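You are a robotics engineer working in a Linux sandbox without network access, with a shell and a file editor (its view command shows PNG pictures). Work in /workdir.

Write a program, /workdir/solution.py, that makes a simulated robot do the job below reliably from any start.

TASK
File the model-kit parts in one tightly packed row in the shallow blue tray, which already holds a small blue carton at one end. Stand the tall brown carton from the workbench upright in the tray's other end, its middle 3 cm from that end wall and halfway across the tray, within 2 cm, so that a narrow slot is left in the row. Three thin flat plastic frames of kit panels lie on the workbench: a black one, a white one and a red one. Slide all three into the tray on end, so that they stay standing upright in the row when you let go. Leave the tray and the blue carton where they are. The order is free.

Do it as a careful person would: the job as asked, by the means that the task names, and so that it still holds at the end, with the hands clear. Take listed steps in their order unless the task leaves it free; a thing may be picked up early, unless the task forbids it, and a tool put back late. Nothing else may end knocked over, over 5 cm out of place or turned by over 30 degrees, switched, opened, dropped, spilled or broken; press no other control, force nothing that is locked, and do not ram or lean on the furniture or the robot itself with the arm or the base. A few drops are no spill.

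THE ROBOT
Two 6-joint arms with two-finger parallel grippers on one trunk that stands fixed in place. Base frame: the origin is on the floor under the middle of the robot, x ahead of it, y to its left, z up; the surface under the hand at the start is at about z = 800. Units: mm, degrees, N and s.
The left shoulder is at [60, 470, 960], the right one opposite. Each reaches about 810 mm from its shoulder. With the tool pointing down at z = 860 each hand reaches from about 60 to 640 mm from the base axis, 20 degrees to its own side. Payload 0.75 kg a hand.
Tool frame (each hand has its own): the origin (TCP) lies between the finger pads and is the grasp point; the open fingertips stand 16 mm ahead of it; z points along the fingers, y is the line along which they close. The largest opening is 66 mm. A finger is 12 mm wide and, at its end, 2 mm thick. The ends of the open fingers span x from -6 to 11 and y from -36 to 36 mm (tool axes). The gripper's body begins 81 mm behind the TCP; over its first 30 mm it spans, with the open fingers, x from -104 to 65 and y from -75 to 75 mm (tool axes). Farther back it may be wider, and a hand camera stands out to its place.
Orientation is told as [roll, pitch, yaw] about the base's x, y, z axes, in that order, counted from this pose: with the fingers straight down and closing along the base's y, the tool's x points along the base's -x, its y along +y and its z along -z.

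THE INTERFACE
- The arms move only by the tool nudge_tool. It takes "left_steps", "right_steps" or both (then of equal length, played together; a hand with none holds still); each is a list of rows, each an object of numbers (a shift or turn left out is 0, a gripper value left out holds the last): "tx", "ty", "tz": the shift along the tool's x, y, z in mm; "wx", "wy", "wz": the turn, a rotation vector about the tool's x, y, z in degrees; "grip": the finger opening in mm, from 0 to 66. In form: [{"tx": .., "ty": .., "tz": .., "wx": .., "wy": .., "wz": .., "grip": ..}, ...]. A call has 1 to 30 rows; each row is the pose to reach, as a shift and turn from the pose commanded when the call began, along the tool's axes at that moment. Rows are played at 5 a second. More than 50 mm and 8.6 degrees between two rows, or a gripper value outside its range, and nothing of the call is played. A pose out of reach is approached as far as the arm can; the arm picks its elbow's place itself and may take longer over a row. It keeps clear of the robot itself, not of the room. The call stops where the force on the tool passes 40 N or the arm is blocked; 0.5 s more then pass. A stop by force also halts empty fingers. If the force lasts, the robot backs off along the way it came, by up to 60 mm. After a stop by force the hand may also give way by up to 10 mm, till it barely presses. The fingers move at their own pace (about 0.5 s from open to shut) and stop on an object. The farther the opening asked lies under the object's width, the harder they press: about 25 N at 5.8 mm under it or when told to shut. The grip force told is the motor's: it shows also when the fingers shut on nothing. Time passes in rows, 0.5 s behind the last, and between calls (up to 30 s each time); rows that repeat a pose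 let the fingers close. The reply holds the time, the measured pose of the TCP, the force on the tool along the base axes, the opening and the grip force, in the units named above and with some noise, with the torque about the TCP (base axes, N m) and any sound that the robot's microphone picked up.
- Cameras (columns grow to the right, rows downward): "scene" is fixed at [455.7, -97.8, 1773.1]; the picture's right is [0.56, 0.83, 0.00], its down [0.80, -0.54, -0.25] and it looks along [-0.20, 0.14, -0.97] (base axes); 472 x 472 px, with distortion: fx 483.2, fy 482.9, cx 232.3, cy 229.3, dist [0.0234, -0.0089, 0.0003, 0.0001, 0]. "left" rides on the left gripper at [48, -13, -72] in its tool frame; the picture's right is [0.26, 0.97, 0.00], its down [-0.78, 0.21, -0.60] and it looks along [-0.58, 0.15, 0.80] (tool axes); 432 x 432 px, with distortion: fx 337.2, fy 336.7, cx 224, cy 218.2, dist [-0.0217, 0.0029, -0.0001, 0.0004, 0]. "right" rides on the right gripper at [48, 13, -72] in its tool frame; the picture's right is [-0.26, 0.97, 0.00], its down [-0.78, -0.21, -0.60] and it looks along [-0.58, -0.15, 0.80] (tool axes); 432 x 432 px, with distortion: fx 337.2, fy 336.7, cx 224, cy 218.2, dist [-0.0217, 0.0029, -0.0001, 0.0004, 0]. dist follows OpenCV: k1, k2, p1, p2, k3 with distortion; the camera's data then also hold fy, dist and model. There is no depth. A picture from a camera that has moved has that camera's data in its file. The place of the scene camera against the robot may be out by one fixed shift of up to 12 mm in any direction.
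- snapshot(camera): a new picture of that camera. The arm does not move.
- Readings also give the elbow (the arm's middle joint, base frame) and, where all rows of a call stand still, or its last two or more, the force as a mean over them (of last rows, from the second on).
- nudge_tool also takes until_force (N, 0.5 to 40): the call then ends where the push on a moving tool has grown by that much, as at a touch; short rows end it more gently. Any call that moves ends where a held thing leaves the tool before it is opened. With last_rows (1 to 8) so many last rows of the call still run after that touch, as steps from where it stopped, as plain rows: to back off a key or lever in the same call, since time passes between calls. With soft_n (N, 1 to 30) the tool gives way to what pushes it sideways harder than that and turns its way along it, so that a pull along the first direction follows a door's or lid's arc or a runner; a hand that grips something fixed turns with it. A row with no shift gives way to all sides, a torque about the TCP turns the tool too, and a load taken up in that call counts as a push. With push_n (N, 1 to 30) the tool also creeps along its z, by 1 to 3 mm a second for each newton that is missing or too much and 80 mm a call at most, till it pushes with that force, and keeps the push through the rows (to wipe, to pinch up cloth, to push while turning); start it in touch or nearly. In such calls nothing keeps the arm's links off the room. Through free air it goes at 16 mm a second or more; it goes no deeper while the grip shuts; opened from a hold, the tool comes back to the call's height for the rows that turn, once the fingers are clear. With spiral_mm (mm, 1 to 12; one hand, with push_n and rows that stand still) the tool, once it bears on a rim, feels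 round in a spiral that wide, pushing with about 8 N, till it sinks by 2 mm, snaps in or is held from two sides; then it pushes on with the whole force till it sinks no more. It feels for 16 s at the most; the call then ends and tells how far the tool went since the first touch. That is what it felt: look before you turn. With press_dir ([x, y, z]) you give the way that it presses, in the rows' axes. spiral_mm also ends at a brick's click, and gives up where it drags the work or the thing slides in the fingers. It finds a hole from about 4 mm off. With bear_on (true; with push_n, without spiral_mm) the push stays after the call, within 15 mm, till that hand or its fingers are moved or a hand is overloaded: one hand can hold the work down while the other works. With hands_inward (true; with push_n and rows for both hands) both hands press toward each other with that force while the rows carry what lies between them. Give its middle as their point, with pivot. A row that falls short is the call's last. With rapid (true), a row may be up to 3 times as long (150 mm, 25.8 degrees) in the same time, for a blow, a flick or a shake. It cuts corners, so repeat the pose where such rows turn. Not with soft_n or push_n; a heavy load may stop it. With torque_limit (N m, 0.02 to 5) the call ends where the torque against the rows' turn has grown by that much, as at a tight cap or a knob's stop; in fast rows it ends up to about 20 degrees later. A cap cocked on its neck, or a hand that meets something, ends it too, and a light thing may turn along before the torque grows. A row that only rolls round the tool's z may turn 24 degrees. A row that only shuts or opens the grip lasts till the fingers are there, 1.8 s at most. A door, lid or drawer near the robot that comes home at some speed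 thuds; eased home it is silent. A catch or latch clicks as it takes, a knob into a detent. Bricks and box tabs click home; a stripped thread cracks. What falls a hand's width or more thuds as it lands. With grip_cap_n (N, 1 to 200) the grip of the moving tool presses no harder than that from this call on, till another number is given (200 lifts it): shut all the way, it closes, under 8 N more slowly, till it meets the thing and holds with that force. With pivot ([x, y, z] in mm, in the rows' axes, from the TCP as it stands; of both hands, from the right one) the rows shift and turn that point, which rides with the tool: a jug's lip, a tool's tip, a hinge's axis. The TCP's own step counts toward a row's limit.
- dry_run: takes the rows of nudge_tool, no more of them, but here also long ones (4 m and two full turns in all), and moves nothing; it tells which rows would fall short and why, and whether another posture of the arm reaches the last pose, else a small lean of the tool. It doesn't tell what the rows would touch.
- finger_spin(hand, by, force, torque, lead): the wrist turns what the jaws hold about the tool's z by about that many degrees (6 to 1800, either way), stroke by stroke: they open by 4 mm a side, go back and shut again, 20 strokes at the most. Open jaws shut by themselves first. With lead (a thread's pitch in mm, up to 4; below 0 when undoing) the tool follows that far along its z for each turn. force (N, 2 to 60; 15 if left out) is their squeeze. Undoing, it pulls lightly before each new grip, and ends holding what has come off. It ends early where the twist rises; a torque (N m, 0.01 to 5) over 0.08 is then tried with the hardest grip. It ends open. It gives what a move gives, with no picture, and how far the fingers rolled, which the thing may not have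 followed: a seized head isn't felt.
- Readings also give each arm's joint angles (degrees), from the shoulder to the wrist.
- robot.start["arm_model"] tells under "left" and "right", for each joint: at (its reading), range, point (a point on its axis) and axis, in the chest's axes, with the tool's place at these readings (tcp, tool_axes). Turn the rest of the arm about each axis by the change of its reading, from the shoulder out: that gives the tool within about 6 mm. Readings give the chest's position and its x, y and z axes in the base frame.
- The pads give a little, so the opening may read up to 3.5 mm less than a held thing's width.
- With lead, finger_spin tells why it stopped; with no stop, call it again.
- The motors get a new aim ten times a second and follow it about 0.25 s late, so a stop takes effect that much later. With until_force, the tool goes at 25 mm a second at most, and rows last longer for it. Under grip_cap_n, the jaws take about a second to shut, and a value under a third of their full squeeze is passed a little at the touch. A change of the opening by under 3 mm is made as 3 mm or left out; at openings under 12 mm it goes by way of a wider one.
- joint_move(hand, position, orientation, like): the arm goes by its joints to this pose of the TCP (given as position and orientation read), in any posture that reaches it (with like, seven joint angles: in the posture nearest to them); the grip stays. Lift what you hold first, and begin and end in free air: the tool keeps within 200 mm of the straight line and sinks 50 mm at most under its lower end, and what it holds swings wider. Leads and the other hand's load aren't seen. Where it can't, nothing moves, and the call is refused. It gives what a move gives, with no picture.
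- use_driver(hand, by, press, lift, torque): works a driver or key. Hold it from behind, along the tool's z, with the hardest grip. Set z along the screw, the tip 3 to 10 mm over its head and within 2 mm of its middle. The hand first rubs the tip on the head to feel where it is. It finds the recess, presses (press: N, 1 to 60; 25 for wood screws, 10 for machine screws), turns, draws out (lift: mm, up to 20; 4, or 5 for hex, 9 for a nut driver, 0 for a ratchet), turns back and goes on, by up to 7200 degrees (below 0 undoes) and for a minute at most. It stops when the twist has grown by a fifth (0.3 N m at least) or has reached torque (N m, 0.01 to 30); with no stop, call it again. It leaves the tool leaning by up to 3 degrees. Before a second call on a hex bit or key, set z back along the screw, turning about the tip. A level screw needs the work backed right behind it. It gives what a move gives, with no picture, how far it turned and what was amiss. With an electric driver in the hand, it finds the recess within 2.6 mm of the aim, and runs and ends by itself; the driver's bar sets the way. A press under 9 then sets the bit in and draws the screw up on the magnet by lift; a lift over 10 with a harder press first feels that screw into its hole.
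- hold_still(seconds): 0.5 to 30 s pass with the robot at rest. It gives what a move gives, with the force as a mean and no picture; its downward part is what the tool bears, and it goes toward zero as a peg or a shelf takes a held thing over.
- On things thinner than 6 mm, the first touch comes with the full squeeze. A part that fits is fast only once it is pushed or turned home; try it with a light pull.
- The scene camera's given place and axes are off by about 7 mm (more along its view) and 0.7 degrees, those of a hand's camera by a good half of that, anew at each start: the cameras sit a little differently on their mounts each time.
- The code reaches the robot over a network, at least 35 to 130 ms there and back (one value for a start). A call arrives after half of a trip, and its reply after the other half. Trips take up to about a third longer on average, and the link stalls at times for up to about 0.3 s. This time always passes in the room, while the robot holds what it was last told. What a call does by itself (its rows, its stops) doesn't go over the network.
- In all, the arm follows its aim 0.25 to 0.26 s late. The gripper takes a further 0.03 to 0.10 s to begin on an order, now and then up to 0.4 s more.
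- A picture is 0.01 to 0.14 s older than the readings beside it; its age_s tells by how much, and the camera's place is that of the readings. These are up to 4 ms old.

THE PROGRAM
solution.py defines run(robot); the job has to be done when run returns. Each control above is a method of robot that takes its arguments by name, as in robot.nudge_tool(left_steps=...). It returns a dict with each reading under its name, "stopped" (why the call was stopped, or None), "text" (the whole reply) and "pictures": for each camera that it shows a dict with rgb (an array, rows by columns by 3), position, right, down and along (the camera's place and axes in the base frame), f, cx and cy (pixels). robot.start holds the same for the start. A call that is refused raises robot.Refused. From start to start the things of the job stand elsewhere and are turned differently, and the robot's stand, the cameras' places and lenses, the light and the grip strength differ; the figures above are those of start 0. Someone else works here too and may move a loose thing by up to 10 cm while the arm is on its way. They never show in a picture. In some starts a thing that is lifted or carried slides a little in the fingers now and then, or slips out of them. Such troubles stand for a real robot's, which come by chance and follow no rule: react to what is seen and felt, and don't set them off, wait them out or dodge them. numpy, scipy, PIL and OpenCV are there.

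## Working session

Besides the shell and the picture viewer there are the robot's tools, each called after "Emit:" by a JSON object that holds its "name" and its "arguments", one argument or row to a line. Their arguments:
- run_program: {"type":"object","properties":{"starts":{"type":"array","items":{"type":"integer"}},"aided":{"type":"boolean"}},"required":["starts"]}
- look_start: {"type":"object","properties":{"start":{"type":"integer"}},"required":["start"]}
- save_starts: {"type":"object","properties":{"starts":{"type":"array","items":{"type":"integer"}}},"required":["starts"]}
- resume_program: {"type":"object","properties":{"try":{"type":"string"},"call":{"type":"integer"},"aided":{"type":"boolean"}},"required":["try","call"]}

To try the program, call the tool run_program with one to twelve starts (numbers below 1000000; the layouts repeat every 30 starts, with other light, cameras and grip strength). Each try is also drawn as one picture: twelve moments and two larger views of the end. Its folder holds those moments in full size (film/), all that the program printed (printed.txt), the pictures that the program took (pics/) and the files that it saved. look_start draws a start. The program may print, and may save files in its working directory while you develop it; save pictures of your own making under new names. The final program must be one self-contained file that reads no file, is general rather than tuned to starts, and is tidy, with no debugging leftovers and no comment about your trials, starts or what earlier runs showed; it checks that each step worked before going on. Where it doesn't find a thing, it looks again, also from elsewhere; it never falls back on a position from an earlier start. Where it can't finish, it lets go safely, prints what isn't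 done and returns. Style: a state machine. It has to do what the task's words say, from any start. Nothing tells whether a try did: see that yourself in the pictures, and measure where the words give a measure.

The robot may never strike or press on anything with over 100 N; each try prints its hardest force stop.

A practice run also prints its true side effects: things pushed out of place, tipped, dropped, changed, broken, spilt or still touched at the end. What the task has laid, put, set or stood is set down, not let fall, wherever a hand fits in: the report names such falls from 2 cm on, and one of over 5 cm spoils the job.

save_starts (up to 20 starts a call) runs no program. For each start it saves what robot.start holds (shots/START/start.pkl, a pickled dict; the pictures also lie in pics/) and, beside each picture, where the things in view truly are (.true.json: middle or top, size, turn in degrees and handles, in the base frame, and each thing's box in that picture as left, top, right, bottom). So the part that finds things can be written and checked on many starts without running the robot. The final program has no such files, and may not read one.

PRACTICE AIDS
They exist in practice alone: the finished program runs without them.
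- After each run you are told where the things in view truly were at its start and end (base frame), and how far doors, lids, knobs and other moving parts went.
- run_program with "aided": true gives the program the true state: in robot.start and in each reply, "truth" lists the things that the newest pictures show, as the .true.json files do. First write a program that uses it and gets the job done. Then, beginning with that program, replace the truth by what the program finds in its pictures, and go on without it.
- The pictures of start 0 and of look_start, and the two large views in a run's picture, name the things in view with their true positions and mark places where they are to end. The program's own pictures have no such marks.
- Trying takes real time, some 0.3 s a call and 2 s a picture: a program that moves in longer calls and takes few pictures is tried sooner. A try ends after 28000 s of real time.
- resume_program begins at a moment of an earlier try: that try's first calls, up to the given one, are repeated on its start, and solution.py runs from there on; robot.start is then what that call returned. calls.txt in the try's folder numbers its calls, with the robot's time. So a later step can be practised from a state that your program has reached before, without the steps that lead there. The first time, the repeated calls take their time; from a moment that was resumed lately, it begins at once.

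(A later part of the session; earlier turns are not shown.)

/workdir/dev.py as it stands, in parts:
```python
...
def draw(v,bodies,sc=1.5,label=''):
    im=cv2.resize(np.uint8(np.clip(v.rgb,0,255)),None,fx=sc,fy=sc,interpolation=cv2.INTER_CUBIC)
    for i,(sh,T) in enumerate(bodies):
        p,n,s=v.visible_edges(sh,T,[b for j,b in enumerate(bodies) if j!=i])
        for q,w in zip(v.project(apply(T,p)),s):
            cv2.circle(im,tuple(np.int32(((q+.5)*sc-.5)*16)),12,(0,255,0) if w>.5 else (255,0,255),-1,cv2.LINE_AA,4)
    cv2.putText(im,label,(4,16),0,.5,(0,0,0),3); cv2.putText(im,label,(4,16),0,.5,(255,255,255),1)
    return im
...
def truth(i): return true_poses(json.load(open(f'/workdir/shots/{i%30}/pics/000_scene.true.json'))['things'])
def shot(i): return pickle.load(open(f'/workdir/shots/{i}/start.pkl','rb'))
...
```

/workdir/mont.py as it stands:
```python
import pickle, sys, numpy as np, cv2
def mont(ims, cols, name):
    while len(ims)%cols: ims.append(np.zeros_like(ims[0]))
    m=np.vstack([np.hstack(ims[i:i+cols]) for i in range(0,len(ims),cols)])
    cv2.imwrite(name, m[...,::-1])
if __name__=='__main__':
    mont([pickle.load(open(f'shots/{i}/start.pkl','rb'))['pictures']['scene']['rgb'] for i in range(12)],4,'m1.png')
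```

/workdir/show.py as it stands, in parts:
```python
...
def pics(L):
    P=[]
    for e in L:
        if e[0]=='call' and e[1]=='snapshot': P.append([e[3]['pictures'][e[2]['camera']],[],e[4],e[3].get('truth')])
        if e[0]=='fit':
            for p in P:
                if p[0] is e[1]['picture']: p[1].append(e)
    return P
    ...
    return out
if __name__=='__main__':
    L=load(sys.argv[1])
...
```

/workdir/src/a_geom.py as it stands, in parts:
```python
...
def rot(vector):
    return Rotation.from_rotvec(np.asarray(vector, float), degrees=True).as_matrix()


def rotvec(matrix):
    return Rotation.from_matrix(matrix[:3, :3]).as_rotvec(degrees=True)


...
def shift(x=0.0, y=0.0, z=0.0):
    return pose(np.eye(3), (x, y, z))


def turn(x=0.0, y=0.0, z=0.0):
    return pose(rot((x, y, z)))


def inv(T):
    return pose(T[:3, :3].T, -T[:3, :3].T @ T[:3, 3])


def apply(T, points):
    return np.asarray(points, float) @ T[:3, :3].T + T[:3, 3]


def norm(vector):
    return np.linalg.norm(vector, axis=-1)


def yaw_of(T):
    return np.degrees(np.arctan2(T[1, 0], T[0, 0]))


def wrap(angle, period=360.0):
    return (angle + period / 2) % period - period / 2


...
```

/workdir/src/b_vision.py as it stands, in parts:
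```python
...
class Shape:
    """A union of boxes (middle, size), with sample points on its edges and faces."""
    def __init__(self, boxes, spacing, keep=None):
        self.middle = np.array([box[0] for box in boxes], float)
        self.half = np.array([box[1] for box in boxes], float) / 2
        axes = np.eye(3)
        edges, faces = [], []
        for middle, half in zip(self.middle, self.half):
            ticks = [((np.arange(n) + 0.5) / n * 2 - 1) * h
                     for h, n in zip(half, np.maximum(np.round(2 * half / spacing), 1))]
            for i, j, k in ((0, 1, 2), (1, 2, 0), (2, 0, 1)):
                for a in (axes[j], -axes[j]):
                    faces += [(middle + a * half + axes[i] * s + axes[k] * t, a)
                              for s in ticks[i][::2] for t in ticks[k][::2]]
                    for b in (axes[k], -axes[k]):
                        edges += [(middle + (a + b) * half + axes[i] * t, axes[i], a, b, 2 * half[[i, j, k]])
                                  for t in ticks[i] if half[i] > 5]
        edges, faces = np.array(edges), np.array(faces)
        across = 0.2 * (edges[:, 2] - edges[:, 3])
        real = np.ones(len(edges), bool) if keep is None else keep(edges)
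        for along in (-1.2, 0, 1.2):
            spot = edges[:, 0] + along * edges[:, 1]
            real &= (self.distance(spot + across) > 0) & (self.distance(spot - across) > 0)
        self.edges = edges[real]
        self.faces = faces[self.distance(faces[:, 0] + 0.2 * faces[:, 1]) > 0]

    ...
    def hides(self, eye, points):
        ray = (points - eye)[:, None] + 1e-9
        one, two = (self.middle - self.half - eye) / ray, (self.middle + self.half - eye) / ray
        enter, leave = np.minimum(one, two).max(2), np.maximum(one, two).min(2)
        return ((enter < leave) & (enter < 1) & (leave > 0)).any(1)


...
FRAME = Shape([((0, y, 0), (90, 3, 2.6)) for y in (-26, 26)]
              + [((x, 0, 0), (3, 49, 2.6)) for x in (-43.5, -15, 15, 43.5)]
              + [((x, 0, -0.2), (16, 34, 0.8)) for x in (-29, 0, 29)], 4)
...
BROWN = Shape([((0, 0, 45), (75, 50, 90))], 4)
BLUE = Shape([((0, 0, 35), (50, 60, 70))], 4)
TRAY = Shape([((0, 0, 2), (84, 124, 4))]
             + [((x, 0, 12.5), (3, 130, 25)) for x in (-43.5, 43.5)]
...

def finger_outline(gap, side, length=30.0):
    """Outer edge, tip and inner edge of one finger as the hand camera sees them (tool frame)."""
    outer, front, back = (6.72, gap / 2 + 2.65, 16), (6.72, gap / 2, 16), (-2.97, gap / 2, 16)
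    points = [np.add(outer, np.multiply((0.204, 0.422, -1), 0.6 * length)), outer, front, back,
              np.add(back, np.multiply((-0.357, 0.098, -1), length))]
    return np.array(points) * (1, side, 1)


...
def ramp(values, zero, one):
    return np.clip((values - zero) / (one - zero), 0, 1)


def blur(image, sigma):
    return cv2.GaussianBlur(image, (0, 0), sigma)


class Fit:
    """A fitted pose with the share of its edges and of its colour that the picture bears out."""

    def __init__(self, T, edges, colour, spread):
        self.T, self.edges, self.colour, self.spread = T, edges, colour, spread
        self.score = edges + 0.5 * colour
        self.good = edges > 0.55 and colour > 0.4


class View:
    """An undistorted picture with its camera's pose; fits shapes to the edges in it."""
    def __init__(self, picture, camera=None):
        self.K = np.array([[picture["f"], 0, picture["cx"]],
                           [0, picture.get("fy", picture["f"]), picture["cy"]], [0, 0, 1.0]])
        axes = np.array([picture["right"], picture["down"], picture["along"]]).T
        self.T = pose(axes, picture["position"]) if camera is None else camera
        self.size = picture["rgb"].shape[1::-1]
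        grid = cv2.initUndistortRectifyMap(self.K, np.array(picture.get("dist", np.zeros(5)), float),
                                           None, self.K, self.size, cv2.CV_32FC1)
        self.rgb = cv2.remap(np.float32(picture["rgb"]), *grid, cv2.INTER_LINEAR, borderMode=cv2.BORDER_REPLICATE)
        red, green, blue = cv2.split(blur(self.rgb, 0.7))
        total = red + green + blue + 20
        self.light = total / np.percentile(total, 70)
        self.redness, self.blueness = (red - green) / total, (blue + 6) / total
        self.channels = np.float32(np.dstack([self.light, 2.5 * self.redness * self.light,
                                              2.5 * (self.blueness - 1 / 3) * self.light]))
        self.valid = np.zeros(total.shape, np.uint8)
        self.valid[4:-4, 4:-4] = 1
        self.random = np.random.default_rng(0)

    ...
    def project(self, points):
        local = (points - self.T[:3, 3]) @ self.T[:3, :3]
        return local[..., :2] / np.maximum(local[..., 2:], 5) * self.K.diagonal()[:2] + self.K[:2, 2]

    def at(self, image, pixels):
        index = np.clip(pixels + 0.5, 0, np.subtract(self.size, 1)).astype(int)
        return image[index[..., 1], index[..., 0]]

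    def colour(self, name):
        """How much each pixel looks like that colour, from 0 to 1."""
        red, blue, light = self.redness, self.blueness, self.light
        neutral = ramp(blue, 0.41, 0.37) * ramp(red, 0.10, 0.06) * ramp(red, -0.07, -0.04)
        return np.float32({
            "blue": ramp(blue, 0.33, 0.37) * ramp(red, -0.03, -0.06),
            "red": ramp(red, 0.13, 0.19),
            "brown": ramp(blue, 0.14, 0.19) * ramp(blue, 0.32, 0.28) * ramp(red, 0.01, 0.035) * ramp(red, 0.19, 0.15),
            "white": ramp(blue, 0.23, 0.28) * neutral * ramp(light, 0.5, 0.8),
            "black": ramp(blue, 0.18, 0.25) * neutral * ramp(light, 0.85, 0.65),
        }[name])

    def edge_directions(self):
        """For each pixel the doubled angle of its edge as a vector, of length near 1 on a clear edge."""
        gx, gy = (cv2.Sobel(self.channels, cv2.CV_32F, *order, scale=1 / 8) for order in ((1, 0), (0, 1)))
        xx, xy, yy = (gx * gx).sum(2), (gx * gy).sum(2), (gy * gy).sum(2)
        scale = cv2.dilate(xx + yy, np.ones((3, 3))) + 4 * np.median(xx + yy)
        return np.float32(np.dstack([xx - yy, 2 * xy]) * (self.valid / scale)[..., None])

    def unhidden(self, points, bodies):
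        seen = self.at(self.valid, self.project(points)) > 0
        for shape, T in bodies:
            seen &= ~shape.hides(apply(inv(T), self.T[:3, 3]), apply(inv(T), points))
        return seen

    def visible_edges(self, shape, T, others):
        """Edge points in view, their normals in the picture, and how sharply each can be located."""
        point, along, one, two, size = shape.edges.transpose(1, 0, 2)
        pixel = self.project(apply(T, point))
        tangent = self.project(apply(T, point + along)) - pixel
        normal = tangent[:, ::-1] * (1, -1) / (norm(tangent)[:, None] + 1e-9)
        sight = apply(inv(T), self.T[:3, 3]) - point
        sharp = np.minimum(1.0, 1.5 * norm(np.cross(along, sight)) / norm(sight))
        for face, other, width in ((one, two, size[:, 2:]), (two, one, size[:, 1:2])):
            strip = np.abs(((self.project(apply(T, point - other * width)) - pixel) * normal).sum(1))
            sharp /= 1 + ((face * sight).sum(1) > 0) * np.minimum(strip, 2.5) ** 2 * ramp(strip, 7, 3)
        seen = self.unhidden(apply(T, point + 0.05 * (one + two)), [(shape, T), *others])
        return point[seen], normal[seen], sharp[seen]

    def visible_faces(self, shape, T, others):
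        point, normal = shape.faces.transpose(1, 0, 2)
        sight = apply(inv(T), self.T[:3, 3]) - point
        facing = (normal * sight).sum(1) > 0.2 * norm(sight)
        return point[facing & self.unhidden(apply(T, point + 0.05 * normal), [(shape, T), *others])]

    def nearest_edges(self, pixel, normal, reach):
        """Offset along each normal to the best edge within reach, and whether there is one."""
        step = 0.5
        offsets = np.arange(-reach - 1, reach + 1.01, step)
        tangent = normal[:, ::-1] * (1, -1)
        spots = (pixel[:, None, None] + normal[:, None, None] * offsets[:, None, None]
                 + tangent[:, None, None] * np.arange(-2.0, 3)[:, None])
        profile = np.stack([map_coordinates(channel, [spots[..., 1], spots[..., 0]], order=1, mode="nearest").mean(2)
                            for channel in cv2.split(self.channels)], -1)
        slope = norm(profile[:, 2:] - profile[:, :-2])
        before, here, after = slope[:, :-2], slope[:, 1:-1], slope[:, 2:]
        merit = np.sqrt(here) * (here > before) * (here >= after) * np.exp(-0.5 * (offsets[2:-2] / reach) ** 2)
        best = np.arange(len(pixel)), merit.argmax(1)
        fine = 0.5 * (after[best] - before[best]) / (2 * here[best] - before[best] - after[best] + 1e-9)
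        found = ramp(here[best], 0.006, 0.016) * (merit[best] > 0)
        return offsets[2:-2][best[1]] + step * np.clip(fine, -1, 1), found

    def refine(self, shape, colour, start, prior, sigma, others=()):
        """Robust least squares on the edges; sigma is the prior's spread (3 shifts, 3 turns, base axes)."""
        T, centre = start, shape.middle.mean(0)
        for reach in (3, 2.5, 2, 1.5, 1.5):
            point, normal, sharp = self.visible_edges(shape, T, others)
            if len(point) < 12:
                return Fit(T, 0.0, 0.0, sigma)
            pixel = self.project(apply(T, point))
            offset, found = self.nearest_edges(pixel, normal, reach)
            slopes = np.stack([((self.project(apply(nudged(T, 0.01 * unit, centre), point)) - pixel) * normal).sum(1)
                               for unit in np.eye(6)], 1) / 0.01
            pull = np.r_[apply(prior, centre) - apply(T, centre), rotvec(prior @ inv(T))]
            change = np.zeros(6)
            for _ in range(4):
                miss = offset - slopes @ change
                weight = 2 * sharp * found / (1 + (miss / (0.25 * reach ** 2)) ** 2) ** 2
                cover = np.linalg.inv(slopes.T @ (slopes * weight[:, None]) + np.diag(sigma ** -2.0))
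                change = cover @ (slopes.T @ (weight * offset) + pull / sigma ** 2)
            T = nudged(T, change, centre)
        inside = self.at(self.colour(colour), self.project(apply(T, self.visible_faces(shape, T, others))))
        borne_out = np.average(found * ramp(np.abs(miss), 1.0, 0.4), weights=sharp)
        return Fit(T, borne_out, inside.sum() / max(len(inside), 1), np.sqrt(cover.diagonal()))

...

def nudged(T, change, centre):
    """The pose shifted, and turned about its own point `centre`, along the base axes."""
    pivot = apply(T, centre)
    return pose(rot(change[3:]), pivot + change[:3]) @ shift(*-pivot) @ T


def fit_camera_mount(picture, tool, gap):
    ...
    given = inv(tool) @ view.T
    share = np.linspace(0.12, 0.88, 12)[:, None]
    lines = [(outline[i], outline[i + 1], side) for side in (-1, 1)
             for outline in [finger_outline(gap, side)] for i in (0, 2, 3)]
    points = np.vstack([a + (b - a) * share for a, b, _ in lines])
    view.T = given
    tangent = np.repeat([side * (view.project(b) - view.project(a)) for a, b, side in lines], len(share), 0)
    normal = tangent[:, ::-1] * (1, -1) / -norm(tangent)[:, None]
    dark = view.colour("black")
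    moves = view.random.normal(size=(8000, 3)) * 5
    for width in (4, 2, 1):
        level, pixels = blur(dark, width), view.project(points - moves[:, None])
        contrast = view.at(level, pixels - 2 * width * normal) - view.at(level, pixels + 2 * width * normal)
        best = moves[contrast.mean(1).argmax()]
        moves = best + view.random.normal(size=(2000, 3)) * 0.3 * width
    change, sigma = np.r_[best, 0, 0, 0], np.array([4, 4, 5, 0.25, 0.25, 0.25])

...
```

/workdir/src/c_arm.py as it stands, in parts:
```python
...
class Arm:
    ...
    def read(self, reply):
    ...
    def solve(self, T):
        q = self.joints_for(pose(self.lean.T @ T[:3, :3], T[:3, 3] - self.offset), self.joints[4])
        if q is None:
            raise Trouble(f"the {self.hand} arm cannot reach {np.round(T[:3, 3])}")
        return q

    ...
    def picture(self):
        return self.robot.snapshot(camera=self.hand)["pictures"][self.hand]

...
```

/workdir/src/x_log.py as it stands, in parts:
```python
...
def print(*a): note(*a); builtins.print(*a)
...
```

View /workdir/m1.png

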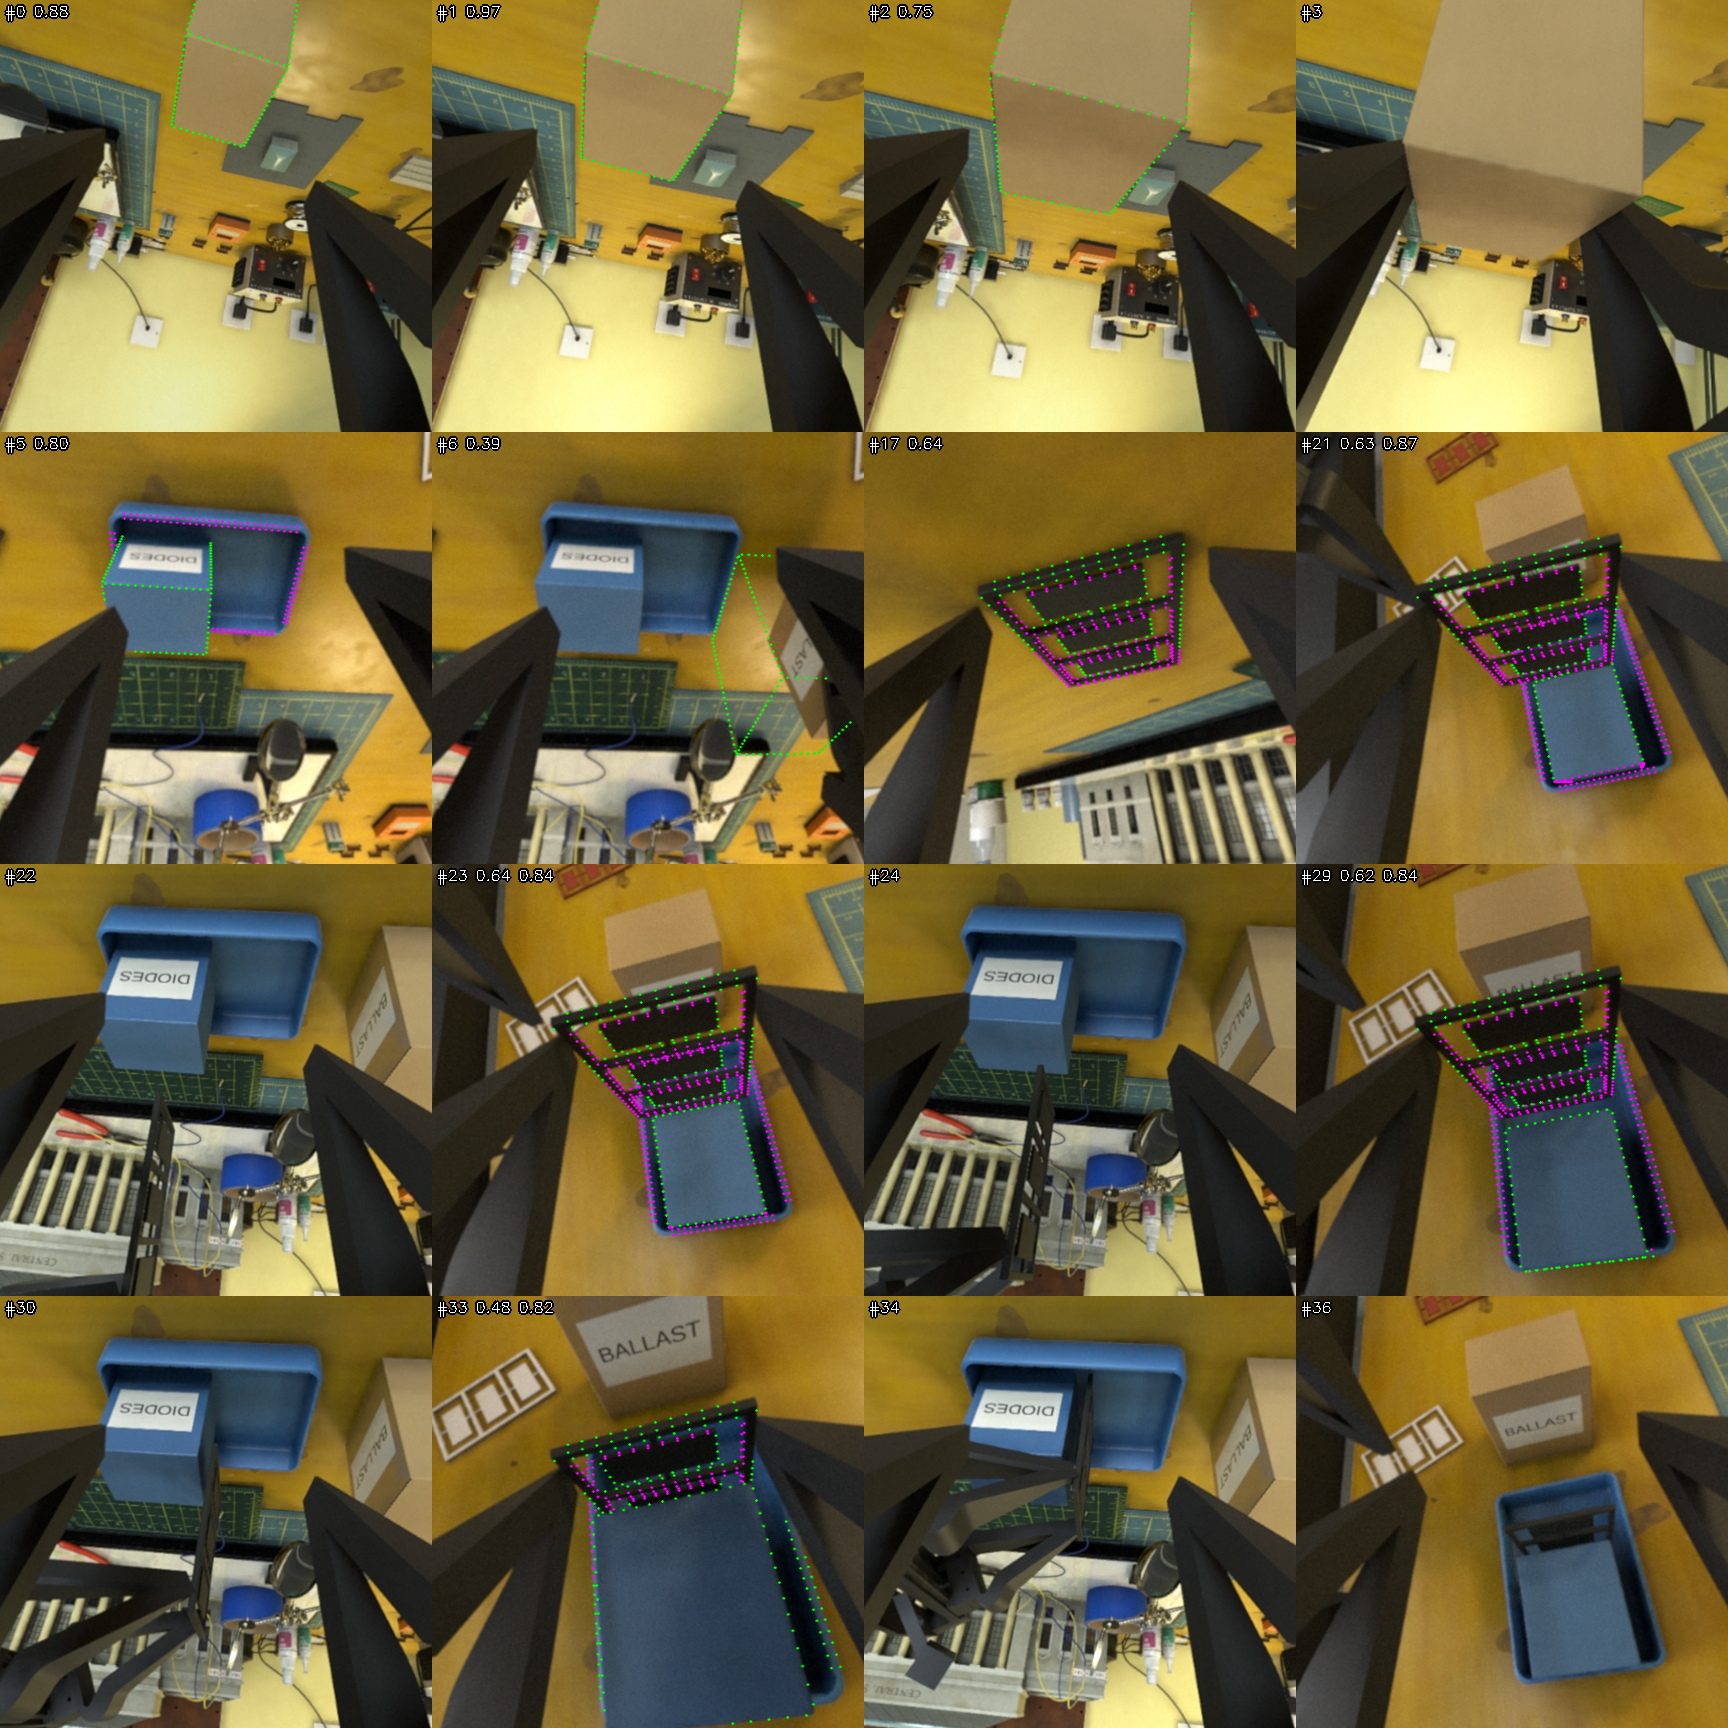

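```bash
cd /workdir
python3 - <<'E'
s=open('src/b_vision.py').read()
a=s.index("    def visible_edges"); b=s.index("    def visible_faces")
s=s[:a]+'''    def visible_edges(self, shape, T, others):
        """Edge points in view, their outward normals in the picture, their sharpness, and which are on the outline."""
        point, along, one, two, size = shape.edges.transpose(1, 0, 2)
        seen = self.unhidden(apply(T, point + 0.05 * (one + two)), [(shape, T), *others])
        point, along, one, two, size = shape.edges[seen].transpose(1, 0, 2)
        eye = apply(inv(T), self.T[:3, 3])
        sight = eye - point
        aside = np.cross(along, sight)
        sharp = np.minimum(1.0, 1.5 * norm(aside) / norm(sight))
        aside *= (1.5 * norm(sight) / self.K[0, 0] / norm(aside))[:, None]
        ahead, behind = (shape.hides(eye, eye + 3 * (point + way * aside - eye)) for way in (1, -1))
        aside[ahead] *= -1
        pixel = self.project(apply(T, point))
        tangent = self.project(apply(T, point + along)) - pixel
        normal = tangent[:, ::-1] * (1, -1) / (norm(tangent)[:, None] + 1e-9)
        normal *= np.sign(((self.project(apply(T, point + aside)) - pixel) * normal).sum(1))[:, None]
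        for face, other, width in ((one, two, size[:, 2:]), (two, one, size[:, 1:2])):
            strip = np.abs(((self.project(apply(T, point - other * width)) - pixel) * normal).sum(1))
            sharp /= 1 + ((face * sight).sum(1) > 0) * np.minimum(strip, 2) ** 2 * ramp(strip, 6, 3)
        return point, normal, sharp, ahead != behind

'''+s[b:]
a=s.index("    def refine"); b=s.index("def nudged")
s=s[:a]+'''    def refine(self, shape, colour, start, prior, sigma, others=(), first_reach=3):
        """Robust least squares on the edges; sigma is the prior's spread (3 shifts, 3 turns, base axes)."""
        T = start
        for reach in (first_reach, 0.75 * first_reach, 2, 1.5, 1.5):
            point, normal, sharp, outline = self.visible_edges(shape, T, others)
            if len(point) < 12:
                return Fit(T, 0.0, 0.0, sigma)
            pixel = self.project(apply(T, point))
            offset, found = self.nearest_edges(pixel, normal, reach)
            moved = [self.project(apply(nudged(T, 0.01 * unit, shape.centre), point)) for unit in np.eye(6)]
            slopes = ((moved - pixel) * normal).sum(2).T / 0.01
            pull = np.r_[apply(prior, shape.centre) - apply(T, shape.centre), rotvec(prior @ inv(T))]
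            change = np.zeros(6)
            for _ in range(4):
                miss = offset - slopes @ change
                weight = 2 * sharp * found / (1 + (miss / (0.25 * reach ** 2)) ** 2) ** 2
                cover = np.linalg.inv(slopes.T @ (slopes * weight[:, None]) + np.diag(sigma ** -2.0))
                change = cover @ (slopes.T @ (weight * offset) + pull / sigma ** 2)
            T = nudged(T, change, shape.centre)
        inside = self.at(self.colours[colour], self.project(apply(T, self.visible_faces(shape, T, others))))
        borne_out = np.average(found * ramp(np.abs(miss), 1.2, 0.5), weights=sharp * (0.15 + outline))
        return Fit(T, borne_out, inside.sum() / max(len(inside), 1), np.sqrt(cover.diagonal()))

    def locate(self, shape, colour, guess, mm, degrees, others=()):
        """The pose near the guess that fits the picture best; mm and degrees tell how far off it may be."""
        sigma = np.r_[np.broadcast_to(mm, 3), np.broadcast_to(degrees, 3)].astype(float)
        fits = [self.refine(shape, colour, guess, guess, sigma, others)]
        if fits[0].edges > 0.9 and fits[0].good:
            return fits[0]
        starts = [start for _, start in self.likely_shifts(shape, colour, guess, sigma, others, 4)]
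        for start in starts + [None, None]:
            start = max(fits).T if start is None else start
            start = self.anneal(shape, colour, start, guess, sigma, others)
            fits += [self.refine(shape, colour, start, guess, sigma, others, reach) for reach in (2.5, 6)]
        return max(fits)

    def find(self, shape, colour, height, yaws, degrees, others=()):
        """Search the whole bench for a shape that rests level at that height."""
        x, y = np.meshgrid(np.arange(140, 700, 5.0), np.arange(-600, 600, 5.0))
        pixel = self.project(np.dstack([x, y, 0 * x + height + 1.3 * shape.centre[2]]))
        plan = self.at(self.colours[colour] * self.valid, pixel)
        blobs = blur(plan, 3.5) - blur(plan, 9)
        peaks = np.flatnonzero((blobs == cv2.dilate(blobs, np.ones((9, 9)))) & (blobs > 0.05))
        sigma = np.array([9, 9, 2, degrees, degrees, 6])
        rough = []
        for peak in peaks[np.argsort(-blobs.flat[peaks])][:12]:
            spot = shift(x.flat[peak], y.flat[peak], height)
            rough += [each for yaw in yaws
                      for each in self.likely_shifts(shape, colour, spot @ turn(z=yaw), sigma, others, 1, 1)]
        rough.sort(key=lambda each: -each[0])
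        fits = [self.locate(shape, colour, start, (4, 4, 3), sigma[3:], others) for _, start in rough[:3]]
        return max(fits, default=Fit(None, 0.0, 0.0, sigma))

    def levels(self, colour):
        """Edge directions and the colour's map, blurred from coarse to fine."""
        if colour not in self.blurred:
            layers = np.dstack([self.edge_directions(), np.where(self.valid, self.colours[colour], np.float32(0.4))])
            self.blurred[colour] = [blur(layers, width) * np.float32([gain, gain, 1])
                                    for width, gain in ((4, 3), (2, 2), (1, 1.3))]
        return self.blurred[colour]

    def scorer(self, shape, T, others):
        """A function that rates many small changes of the pose at once against a blurred picture."""
        point, normal, sharp, outline = self.visible_edges(shape, T, others)
        weight = np.sqrt(sharp) * (0.4 + outline)
        some = self.random.permutation(len(point))[:130]
        face = self.random.permutation(self.visible_faces(shape, T, others))[:50]
        doubled = np.c_[normal[:, 0] ** 2 - normal[:, 1] ** 2, 2 * normal.prod(1), 0 * weight] * weight[:, None]
        weights = np.vstack([doubled[some] / (weight[some].sum() + 1),
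                             np.tile((0, 0, 0.6 / (len(face) + 1)), (len(face), 1))])
        centre = apply(T, shape.centre)
        arms = apply(T, np.vstack([point[some], face])) - centre

        def score(changes, level):
            moved = arms @ rot(changes[:, 3:]).transpose(0, 2, 1) + (centre + changes[:, :3])[:, None]
            return np.einsum("npc,pc->n", self.at(level, self.project(moved)), weights)
        return score

    def across_sight(self, point):
        """Two directions square to the line of sight to a point, and the size of a pixel there."""
        sight = point - self.T[:3, 3]
        return np.linalg.svd(sight[None])[2][1:], norm(sight) / self.K[0, 0]

    def likely_shifts(self, shape, colour, guess, sigma, others, count, level=0):
        """The best few (score, pose) among all shifts of the guess across the picture."""
        across, pixel = self.across_sight(apply(guess, shape.centre))
        spread = across * sigma[:3] ** 2
        ticks = np.arange(0, 3 * sigma[:3].max(), (3 - level) * pixel)
        ticks = np.r_[-ticks[:0:-1], ticks]
        seen = np.stack(np.meshgrid(ticks, ticks), -1).reshape(-1, 2)
        shifts = seen @ np.linalg.solve(spread @ across.T, spread)
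        scores = self.scorer(shape, guess, others)(np.c_[shifts, 0 * shifts], self.levels(colour)[level])
        scores -= 0.005 * norm(shifts / sigma[:3]) ** 2
        found = []
        while len(found) < count and np.isfinite(scores.max()):
            best = scores.argmax()
            found.append((scores[best], shift(*shifts[best]) @ guess))
            scores[norm(seen - seen[best]) < 9 * pixel] = -np.inf
        return found

    def anneal(self, shape, colour, start, prior, sigma, others):
        """Random search over all six degrees of freedom, narrowing as the blur is taken away."""
        across, pixel = self.across_sight(apply(start, shape.centre))
        cover = np.diag(sigma ** 2)
        cover[:3, :3] = np.linalg.inv(np.diag(sigma[:3] ** -2) + across.T @ across / (4 * pixel) ** 2)
        changes = self.random.multivariate_normal(np.zeros(6), cover, 600)
        begun = np.r_[apply(start, shape.centre) - apply(prior, shape.centre), rotvec(start @ inv(prior))]
        score = self.scorer(shape, start, others)
        for level in (0, 0, 1, 1, 1, 2, 2, 2, 2):
            scores = score(changes, self.levels(colour)[level]) - 0.004 * norm((changes + begun) / sigma) ** 2
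            elite = changes[np.argsort(-scores)[:30]]
            scatter = self.random.normal(size=(300, 30)) @ (elite - elite.mean(0)) * 0.14
            changes = np.vstack([elite[:5], np.repeat(elite[:20], 15, 0) + scatter])
        return nudged(start, elite[0], shape.centre)


'''+s[b:]
a=s.index("    def colour(self"); b=s.index("    def edge_directions")
s=s[:a]+s[b:]
a=s.index("        self.light = total"); b=s.index("        self.valid = np.zeros")
s=s[:a]+'''        light, redness, blueness = total / np.percentile(total, 70), (red - green) / total, (blue + 6) / total
        self.channels = np.float32(np.dstack([light, 2.5 * redness * light, 2.5 * (blueness - 1 / 3) * light]))
        self.colours = colour_maps(light, redness, blueness)
        self.blurred = {}
'''+s[b:]
s=s.replace('''class Fit:''','''def colour_maps(light, red, blue):
    """How much each pixel looks like each colour, from 0 to 1."""
    neutral = ramp(blue, 0.41, 0.37) * ramp(red, 0.10, 0.06) * ramp(red, -0.07, -0.04)
    maps = {
        "blue": ramp(blue, 0.33, 0.37) * ramp(red, -0.03, -0.06),
        "red": ramp(red, 0.13, 0.19),
        "brown": ramp(blue, 0.14, 0.19) * ramp(blue, 0.32, 0.28) * ramp(red, 0.01, 0.035) * ramp(red, 0.19, 0.15),
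        "white": ramp(blue, 0.23, 0.28) * neutral * ramp(light, 0.5, 0.8),
        "black": ramp(blue, 0.18, 0.25) * neutral * ramp(light, 0.85, 0.65),
        "bench": ramp(blue, 0.29, 0.26) * ramp(red, 0.0, 0.02) * ramp(light, 0.35, 0.5),
    }
    return {name: np.float32(values) for name, values in maps.items()}


class Fit:''')
s=s.replace('''        self.score = edges + 0.5 * colour
        self.good = edges > 0.55 and colour > 0.4
''','''        self.good = edges > 0.55 and colour > 0.35

    def __lt__(self, other):
        return self.edges + 0.4 * self.colour < other.edges + 0.4 * other.colour
''')
s=s.replace('view.colour("black")','view.colours["black"]')
s=s.replace("        axes = np.eye(3)\n","        self.centre = self.middle.mean(0)\n        axes = np.eye(3)\n")
a=s.index("TRAY = Shape"); b=s.index("def finger_outline")
s=s[:a]+'''TRAY_BOXES = ([((0, 0, 2), (84, 124, 4))] + [((x, 0, 12.5), (3, 130, 25)) for x in (-43.5, 43.5)]
              + [((0, y, 12.5), (84, 3, 25)) for y in (-63.5, 63.5)])
TRAY = Shape(TRAY_BOXES, 20)
TRAY_WITH_BLUE = Shape(TRAY_BOXES + [((0, -30, 39), (50, 60, 70))], 4, clear_of_round_corners)


'''+s[b:]
open('src/b_vision.py','w').write(s)
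d=open('dev.py').read().replace("p,n,s=v.visible_edges","p,n,s,o=v.visible_edges").replace("zip(v.project(apply(T,p)),s)","zip(v.project(apply(T,p)),o)")
open('dev.py','w').write(d)
E
cat > t_find.py <<'E'
from dev import *
from multiprocessing import Pool
cv2.setNumThreads(1)
def one(i):
    v=View(shot(i)['pictures']['scene']); W=truth(i); o=f'{i}'; t=time.time(); base=None; bad=False; S=[]
    for n,sh,c,z,per in (('tray',TRAY_WITH_BLUE,'blue',800,360),('brown',BROWN,'brown',800,180),*[(c,FRAME,c,801.3,180) for c in ('black','white','red')]):
        f=v.find(sh,c,z,range(0,per,15),.7)
        if f.T is None: o+=f' | {n} none'; bad=True; S.append((n,False,0,0)); continue
        d=f.T[:2,3]-W[n][:2,3]
        if base is None: base=d
        else: d=d-base
        dy=wrap(yaw_of(f.T)-yaw_of(W[n]),per)
        ok=(norm(d)<12 or n=='tray') and abs(dy)<4; S.append((n,ok,f.edges,f.colour))
        if not(ok and f.good): bad=True; o+=f' | {n} {d} {dy:.0f} {f.edges:.2f} {f.colour:.2f}'
    return bad,o+' %.1fs'%(time.time()-t),S,base
if __name__=='__main__':
    R=Pool(2).map(one,range(40))
    for b,o,S,_ in R:
        if b: print(o)
    print('offsets',np.percentile([norm(r[3]) for r in R],[50,90,100]))
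    for k in range(5): print(R[0][2][k][0],[np.round(100*np.percentile([r[2][k][j] for r in R if r[2][k][1]],[0,10,50])) for j in (2,3)])
E
OMP_NUM_THREADS=1 python3 t_find.py
```

```text
1 | tray [6.7 8.4] 178 0.75 0.57 | black [-115.2  316.5] -32 0.55 1.00 | white [ 342.9 -257.8] -9 0.56 0.98 5.8s
2 | tray [-5.6  0.7] -179 0.76 0.91 | black [-43.2 265.1] 73 0.47 0.88 5.6s
4 | black [  46.  -105.9] -37 0.45 0.94 | red [ 338.2 -574.7] -56 0.44 0.11 6.4s
5 | black [-68.3  83. ] 10 0.48 0.94 | red [-0.2 -0.8] 0 0.94 0.15 5.6s
6 | tray [ -0.6 -14.6] 179 0.62 0.86 | black [ 86.4 673.8] 21 0.33 0.95 | white [ -46.9 -123.3] -66 0.32 0.87 5.9s
7 | black [-163.1  266.5] -60 0.40 0.85 | red [ 0.2 -0.5] -0 0.96 0.14 5.7s
8 | tray [3.  1.9] 179 0.90 0.83 6.6s
9 | brown [-253.7  215.8] -89 0.46 0.94 | black [-242.2  384.1] -48 0.27 0.99 6.4s
10 | black [244.2 530.9] 48 0.54 0.76 5.7s
11 | tray [1.2 8.4] -180 0.75 0.77 | brown [ 130.8 -513.5] 1 0.39 0.95 | red [-5.6 26.8] 1 0.62 0.29 6.9s
13 | black [321.9  60.4] 14 0.45 0.84 | red [-6.3  7. ] 0 0.91 0.29 6.2s
15 | black [256.9 561. ] -30 0.43 0.95 5.1s
16 | brown [ 118.6 -190.8] 90 0.66 1.00 5.4s
18 | black [-92.7 617.7] -10 0.29 0.95 6.5s
20 | brown [-187.6  350.5] -1 0.85 0.87 | black [-382.6  518.9] 65 0.42 0.94 | white [-187.8  346.8] 0 0.99 0.97 | red [ 168.4 -116.8] 69 0.50 0.03 7.1s
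21 | black [ 22.7 221. ] -3 0.42 0.97 | white [ 401.1 -255.3] 25 0.41 0.91 | red [ 1.5 -0.9] -2 0.79 0.34 6.6s
22 | tray [1.7 3.1] -179 0.83 0.66 | black [ 85.3 730.5] 64 0.28 1.00 6.1s
23 | black [-220.8  512.7] -67 0.45 1.00 5.6s
24 | tray [-13.    3.1] 179 0.64 0.72 | brown [  38.6 -345.1] 74 0.65 0.99 6.1s
25 | tray [10.6 -7.3] -180 0.75 0.89 5.6s
26 | brown [ 124.6 -463.3] -89 0.54 0.94 | black [-50.6 130.5] -29 0.48 0.96 6.1s
27 | black [-162.8  119.8] 4 0.47 0.99 | white [ 374.2 -262. ] 76 0.32 0.99 6.5s
28 | black [158.2 892.1] -87 0.39 0.90 | white [   3.7 -557.1] 64 0.98 0.73 | red [-0.   6.5] -1 0.91 0.20 6.5s
29 | tray [ 5.  16.7] 180 0.64 0.81 | black [-118.5 -394.5] 28 0.40 1.00 5.6s
30 | black [-244.2  372.2] -55 0.41 1.00 5.9s
31 | black [-55.1 493.7] 36 0.44 1.00 5.3s
32 | brown [-17.5   4.3] 1 0.82 0.98 | black [ -3.5 549.1] 40 0.40 0.92 | red [-4.4  6.4] 0 0.90 0.23 6.3s
33 | black [-140.6  -82. ] -52 0.37 0.98 | red [-2.2  2.9] 0 0.45 0.09 5.4s
34 | black [-139.1   30.6] 89 0.53 0.91 6.3s
35 | black [-99.5 744.6] -21 0.43 1.00 | red [ 1.5 -1.3] 0 0.98 0.31 5.6s
36 | tray [ 172.8 -354.6] 179 0.83 0.50 | brown [-175.1  350.6] 1 0.94 1.00 | black [-39.2 429.9] 86 0.50 0.86 | white [-176.2  349.1] -0 0.99 0.84 | red [-176.6  350.1] 1 0.98 0.33 5.2s
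38 | tray [ 172.5 -236.1] 180 0.74 0.30 | brown [-168.9  246.7] -0 0.72 0.89 | black [-175.  1092.8] 4 0.34 0.91 | white [-172.1  245.3] 0 0.97 0.83 | red [-170.6  247.6] -0 0.97 0.73 5.3s
offsets [ 11.9  23.9 394.4]
tray [array([65., 68., 80.]), array([63., 70., 81.])]
brown [array([61., 68., 91.]), array([67., 75., 99.])]
black [array([90., 97., 99.]), array([38., 50., 60.])]
white [array([87., 96., 99.]), array([61., 73., 91.])]
red [array([45., 88., 97.]), array([ 9., 21., 63.])]
```

```bash
cd /workdir && python3 - <<'E'
s=open('src/b_vision.py').read()
a=s.index("    def find("); b=s.index("    def levels")
s=s[:a]+'''    def find(self, shape, colour, height, rim, degrees, others=()):
        """Search the whole bench for a level shape at that height, by its edges at `rim` above its origin."""
        x, y = np.meshgrid(np.arange(120, 740, 2.0), np.arange(-620, 620, 2.0))
        pixel = np.float32(self.project(np.dstack([x, y, 0 * x + height + rim])))
        valid = self.at(self.valid, pixel)
        directions = blur(edge_directions(cv2.remap(self.channels, pixel, None, cv2.INTER_LINEAR), valid), 0.7)
        tint = ramp(blur(self.at(self.colours[colour], pixel) * valid, 8), 0.0, 0.2)
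        top = shape.edges[(np.abs(shape.edges[:, 0, 2] - rim) < 1.5) & (shape.edges[:, 1, 2] == 0)]
        yaws, scores = np.arange(0, 180, 6), []
        for yaw in yaws:
            point, along = apply(turn(z=yaw), top[:, 0]), apply(turn(z=yaw), top[:, 1])
            template = np.zeros((85, 85, 2), np.float32)
            cell = np.int32(np.round(point / 2 + 42))
            template[cell[:, 1], cell[:, 0]] = -doubled(along) / len(top)
            scores.append(sum(cv2.filter2D(directions[..., i], -1, template[..., i]) for i in (0, 1)))
        score, best_yaw = np.max(scores, 0) * tint, yaws[np.argmax(scores, 0)]
        peaks = np.flatnonzero((score == cv2.dilate(score, np.ones((9, 9)))) & (score > 0.6 * score.max()))
        ends = (0, 180) if norm(shape.centre[:2]) > 1 else (0,)
        guesses = [shift(x.flat[peak], y.flat[peak], height) @ turn(z=best_yaw.flat[peak] + end)
                   for peak in peaks[np.argsort(-score.flat[peaks])][:6 // len(ends)] for end in ends]
        fits = [self.locate(shape, colour, guess, (2, 2, 4), (degrees, degrees, 3), others) for guess in guesses]
        return max([fit for fit in fits if fit.good], default=None)

'''+s[b:]
a=s.index("    def edge_directions"); b=s.index("    def unhidden")
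s=s[:a]+s[b:]
s=s.replace('''class Fit:''','''def doubled(direction):
    """Unit vectors with their angle doubled, so that opposite directions agree."""
    return np.c_[direction[:, 0] ** 2 - direction[:, 1] ** 2, 2 * direction[:, 0] * direction[:, 1]]


def edge_directions(channels, valid):
    """For each pixel its edge normal, doubled, of length near 1 on a clear edge."""
    gx, gy = (cv2.Sobel(channels, cv2.CV_32F, *order, scale=1 / 8) for order in ((1, 0), (0, 1)))
    xx, xy, yy = (gx * gx).sum(2), (gx * gy).sum(2), (gy * gy).sum(2)
    grain = np.median((xx + yy)[valid > 0]) if valid.any() else 1.0
    scale = cv2.dilate(xx + yy, np.ones((3, 3))) + 4 * grain + 1e-9
    return np.float32(np.dstack([xx - yy, 2 * xy]) * (valid / scale)[..., None])


class Fit:''')
s=s.replace("layers = np.dstack([self.edge_directions(), np.where","layers = np.dstack([edge_directions(self.channels, self.valid),\n                                np.where")
s=s.replace('''        doubled = np.c_[normal[:, 0] ** 2 - normal[:, 1] ** 2, 2 * normal.prod(1), 0 * weight] * weight[:, None]
        weights = np.vstack([doubled[some] / (weight[some].sum() + 1),''','''        per_edge = np.c_[doubled(normal), 0 * weight] * weight[:, None]
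        weights = np.vstack([per_edge[some] / (weight[some].sum() + 1),''')
s=s.replace('"red": ramp(red, 0.13, 0.19)','"red": ramp(red, 0.10, 0.14) * ramp(red + 0.5 * blue, 0.19, 0.24)')
s=s.replace("found = ramp(here[best], 0.006, 0.016)","found = ramp(here[best], self.grain, 2.2 * self.grain)")
s=s.replace("        self.blurred = {}\n","        self.grain = 0.003 + np.percentile(norm(np.diff(self.channels, axis=0)), 45)\n        self.blurred = {}\n")
open('src/b_vision.py','w').write(s)
E
cat > t_find.py <<'E'
from dev import *
from multiprocessing import Pool
cv2.setNumThreads(1)
def one(i):
    v=View(shot(i)['pictures']['scene']); W=truth(i); o=f'{i}'; t=time.time(); bad=False; S=[]
    TH=(('tray',TRAY_WITH_BLUE,'blue',800,25,360),('brown',BROWN,'brown',800,90,180),*[(c,FRAME,c,801.3,1,180) for c in ('black','white','red')])
    ref={n:v.locate(sh,c,W[n],(8,8,4),(.7,.7,1.5)) for n,sh,c,z,rim,per in TH}
    for n,sh,c,z,rim,per in TH:
        f=v.find(sh,c,z,rim,.7); r=ref[n]
        if f is None:
            S.append((n,False,0,0))
            if r.edges>.6: o+=f' | {n} none (ref {r.edges:.2f} {r.colour:.2f})'; bad=True
            continue
        d=f.T[:2,3]-r.T[:2,3]; dy=wrap(yaw_of(f.T)-yaw_of(W[n]),per)
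        ok=norm(d)<5 and abs(dy)<4; S.append((n,ok,f.edges,f.colour))
        if not ok: bad=True; o+=f' | {n} {d} {dy:.0f} {f.edges:.2f} {f.colour:.2f} (ref {r.edges:.2f} {r.colour:.2f})'
    return bad,o+' %.1fs'%(time.time()-t),S
if __name__=='__main__':
    R=Pool(2).map(one,range(40))
    for b,o,S in R:
        if b: print(o)
    for k in range(5): print(R[0][2][k][0],sum(r[2][k][1] for r in R),[np.round(100*np.percentile([r[2][k][j] for r in R if r[2][k][1]],[0,10,50])) for j in (2,3)])
E
OMP_NUM_THREADS=1 python3 t_find.py
```

```text
0 | tray [ 1.1 -2.7] 179 0.65 0.84 (ref 0.62 0.85) 8.9s
1 | tray [0.2 0.7] 179 0.71 0.56 (ref 0.61 0.59) | brown [-164.7  -67.2] -82 0.91 0.71 (ref 0.74 1.00) | black none (ref 0.96 0.27) 9.6s
2 | tray [1.1 0.2] 179 0.77 0.86 (ref 0.72 0.87) 8.4s
5 | black none (ref 1.00 0.26) 9.2s
6 | white none (ref 0.61 0.76) 10.1s
7 | red none (ref 0.96 0.31) 10.1s
8 | tray [-0.7 -0.2] 179 0.89 0.83 (ref 0.77 0.79) 9.0s
9 | black none (ref 1.00 0.13) 9.1s
10 | tray [ 0.1 -0.6] 179 0.65 0.64 (ref 0.64 0.64) | black none (ref 0.99 0.19) 9.5s
11 | brown [-11.7 -99. ] -2 0.63 0.76 (ref 0.64 0.61) | red [-3.7 29.4] 0 0.56 0.40 (ref 0.56 0.39) 11.1s
13 | brown none (ref 0.61 0.91) | black none (ref 0.96 0.20) 10.9s
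14 | white [ -37.  -530.2] 53 1.00 0.72 (ref 0.98 0.60) 10.0s
15 | black none (ref 0.99 0.10) 9.9s
18 | black none (ref 0.99 0.24) 11.0s
22 | tray [6.5 0.2] -179 0.79 0.64 (ref 0.75 0.60) | black none (ref 1.00 0.20) 8.4s
24 | tray [-1.   0.2] -179 0.62 0.68 (ref 0.62 0.62) 10.0s
25 | tray [-0.3 -1.6] -178 0.63 0.87 (ref 0.53 0.88) 10.2s
26 | brown [ -99.9 -462.4] 32 0.68 0.90 (ref 0.66 0.70) 10.1s
28 | black none (ref 0.99 0.20) | white [   4.8 -561.8] 64 0.98 0.74 (ref 0.90 0.94) | red none (ref 0.91 0.26) 10.1s
29 | tray [ 171.7 -338.4] -178 0.72 0.55 (ref 0.66 0.80) | black none (ref 1.00 0.25) 10.0s
33 | black none (ref 0.99 0.31) 10.6s
34 | black none (ref 0.99 0.33) 9.9s
36 | tray [ 176.4 -241.9] 179 0.83 0.45 (ref 0.66 0.57) 9.4s
38 | tray [ 173.6 -266.5] -0 0.59 0.36 (ref 0.49 0.22) | black none (ref 0.99 0.22) 10.2s
tray 29 [array([56., 64., 80.]), array([69., 72., 81.])]
brown 35 [array([66., 70., 91.]), array([46., 74., 91.])]
black 27 [array([88., 90., 99.]), array([35., 38., 56.])]
white 37 [array([74., 94., 99.]), array([44., 72., 89.])]
red 34 [array([77., 90., 98.]), array([41., 47., 79.])]
```

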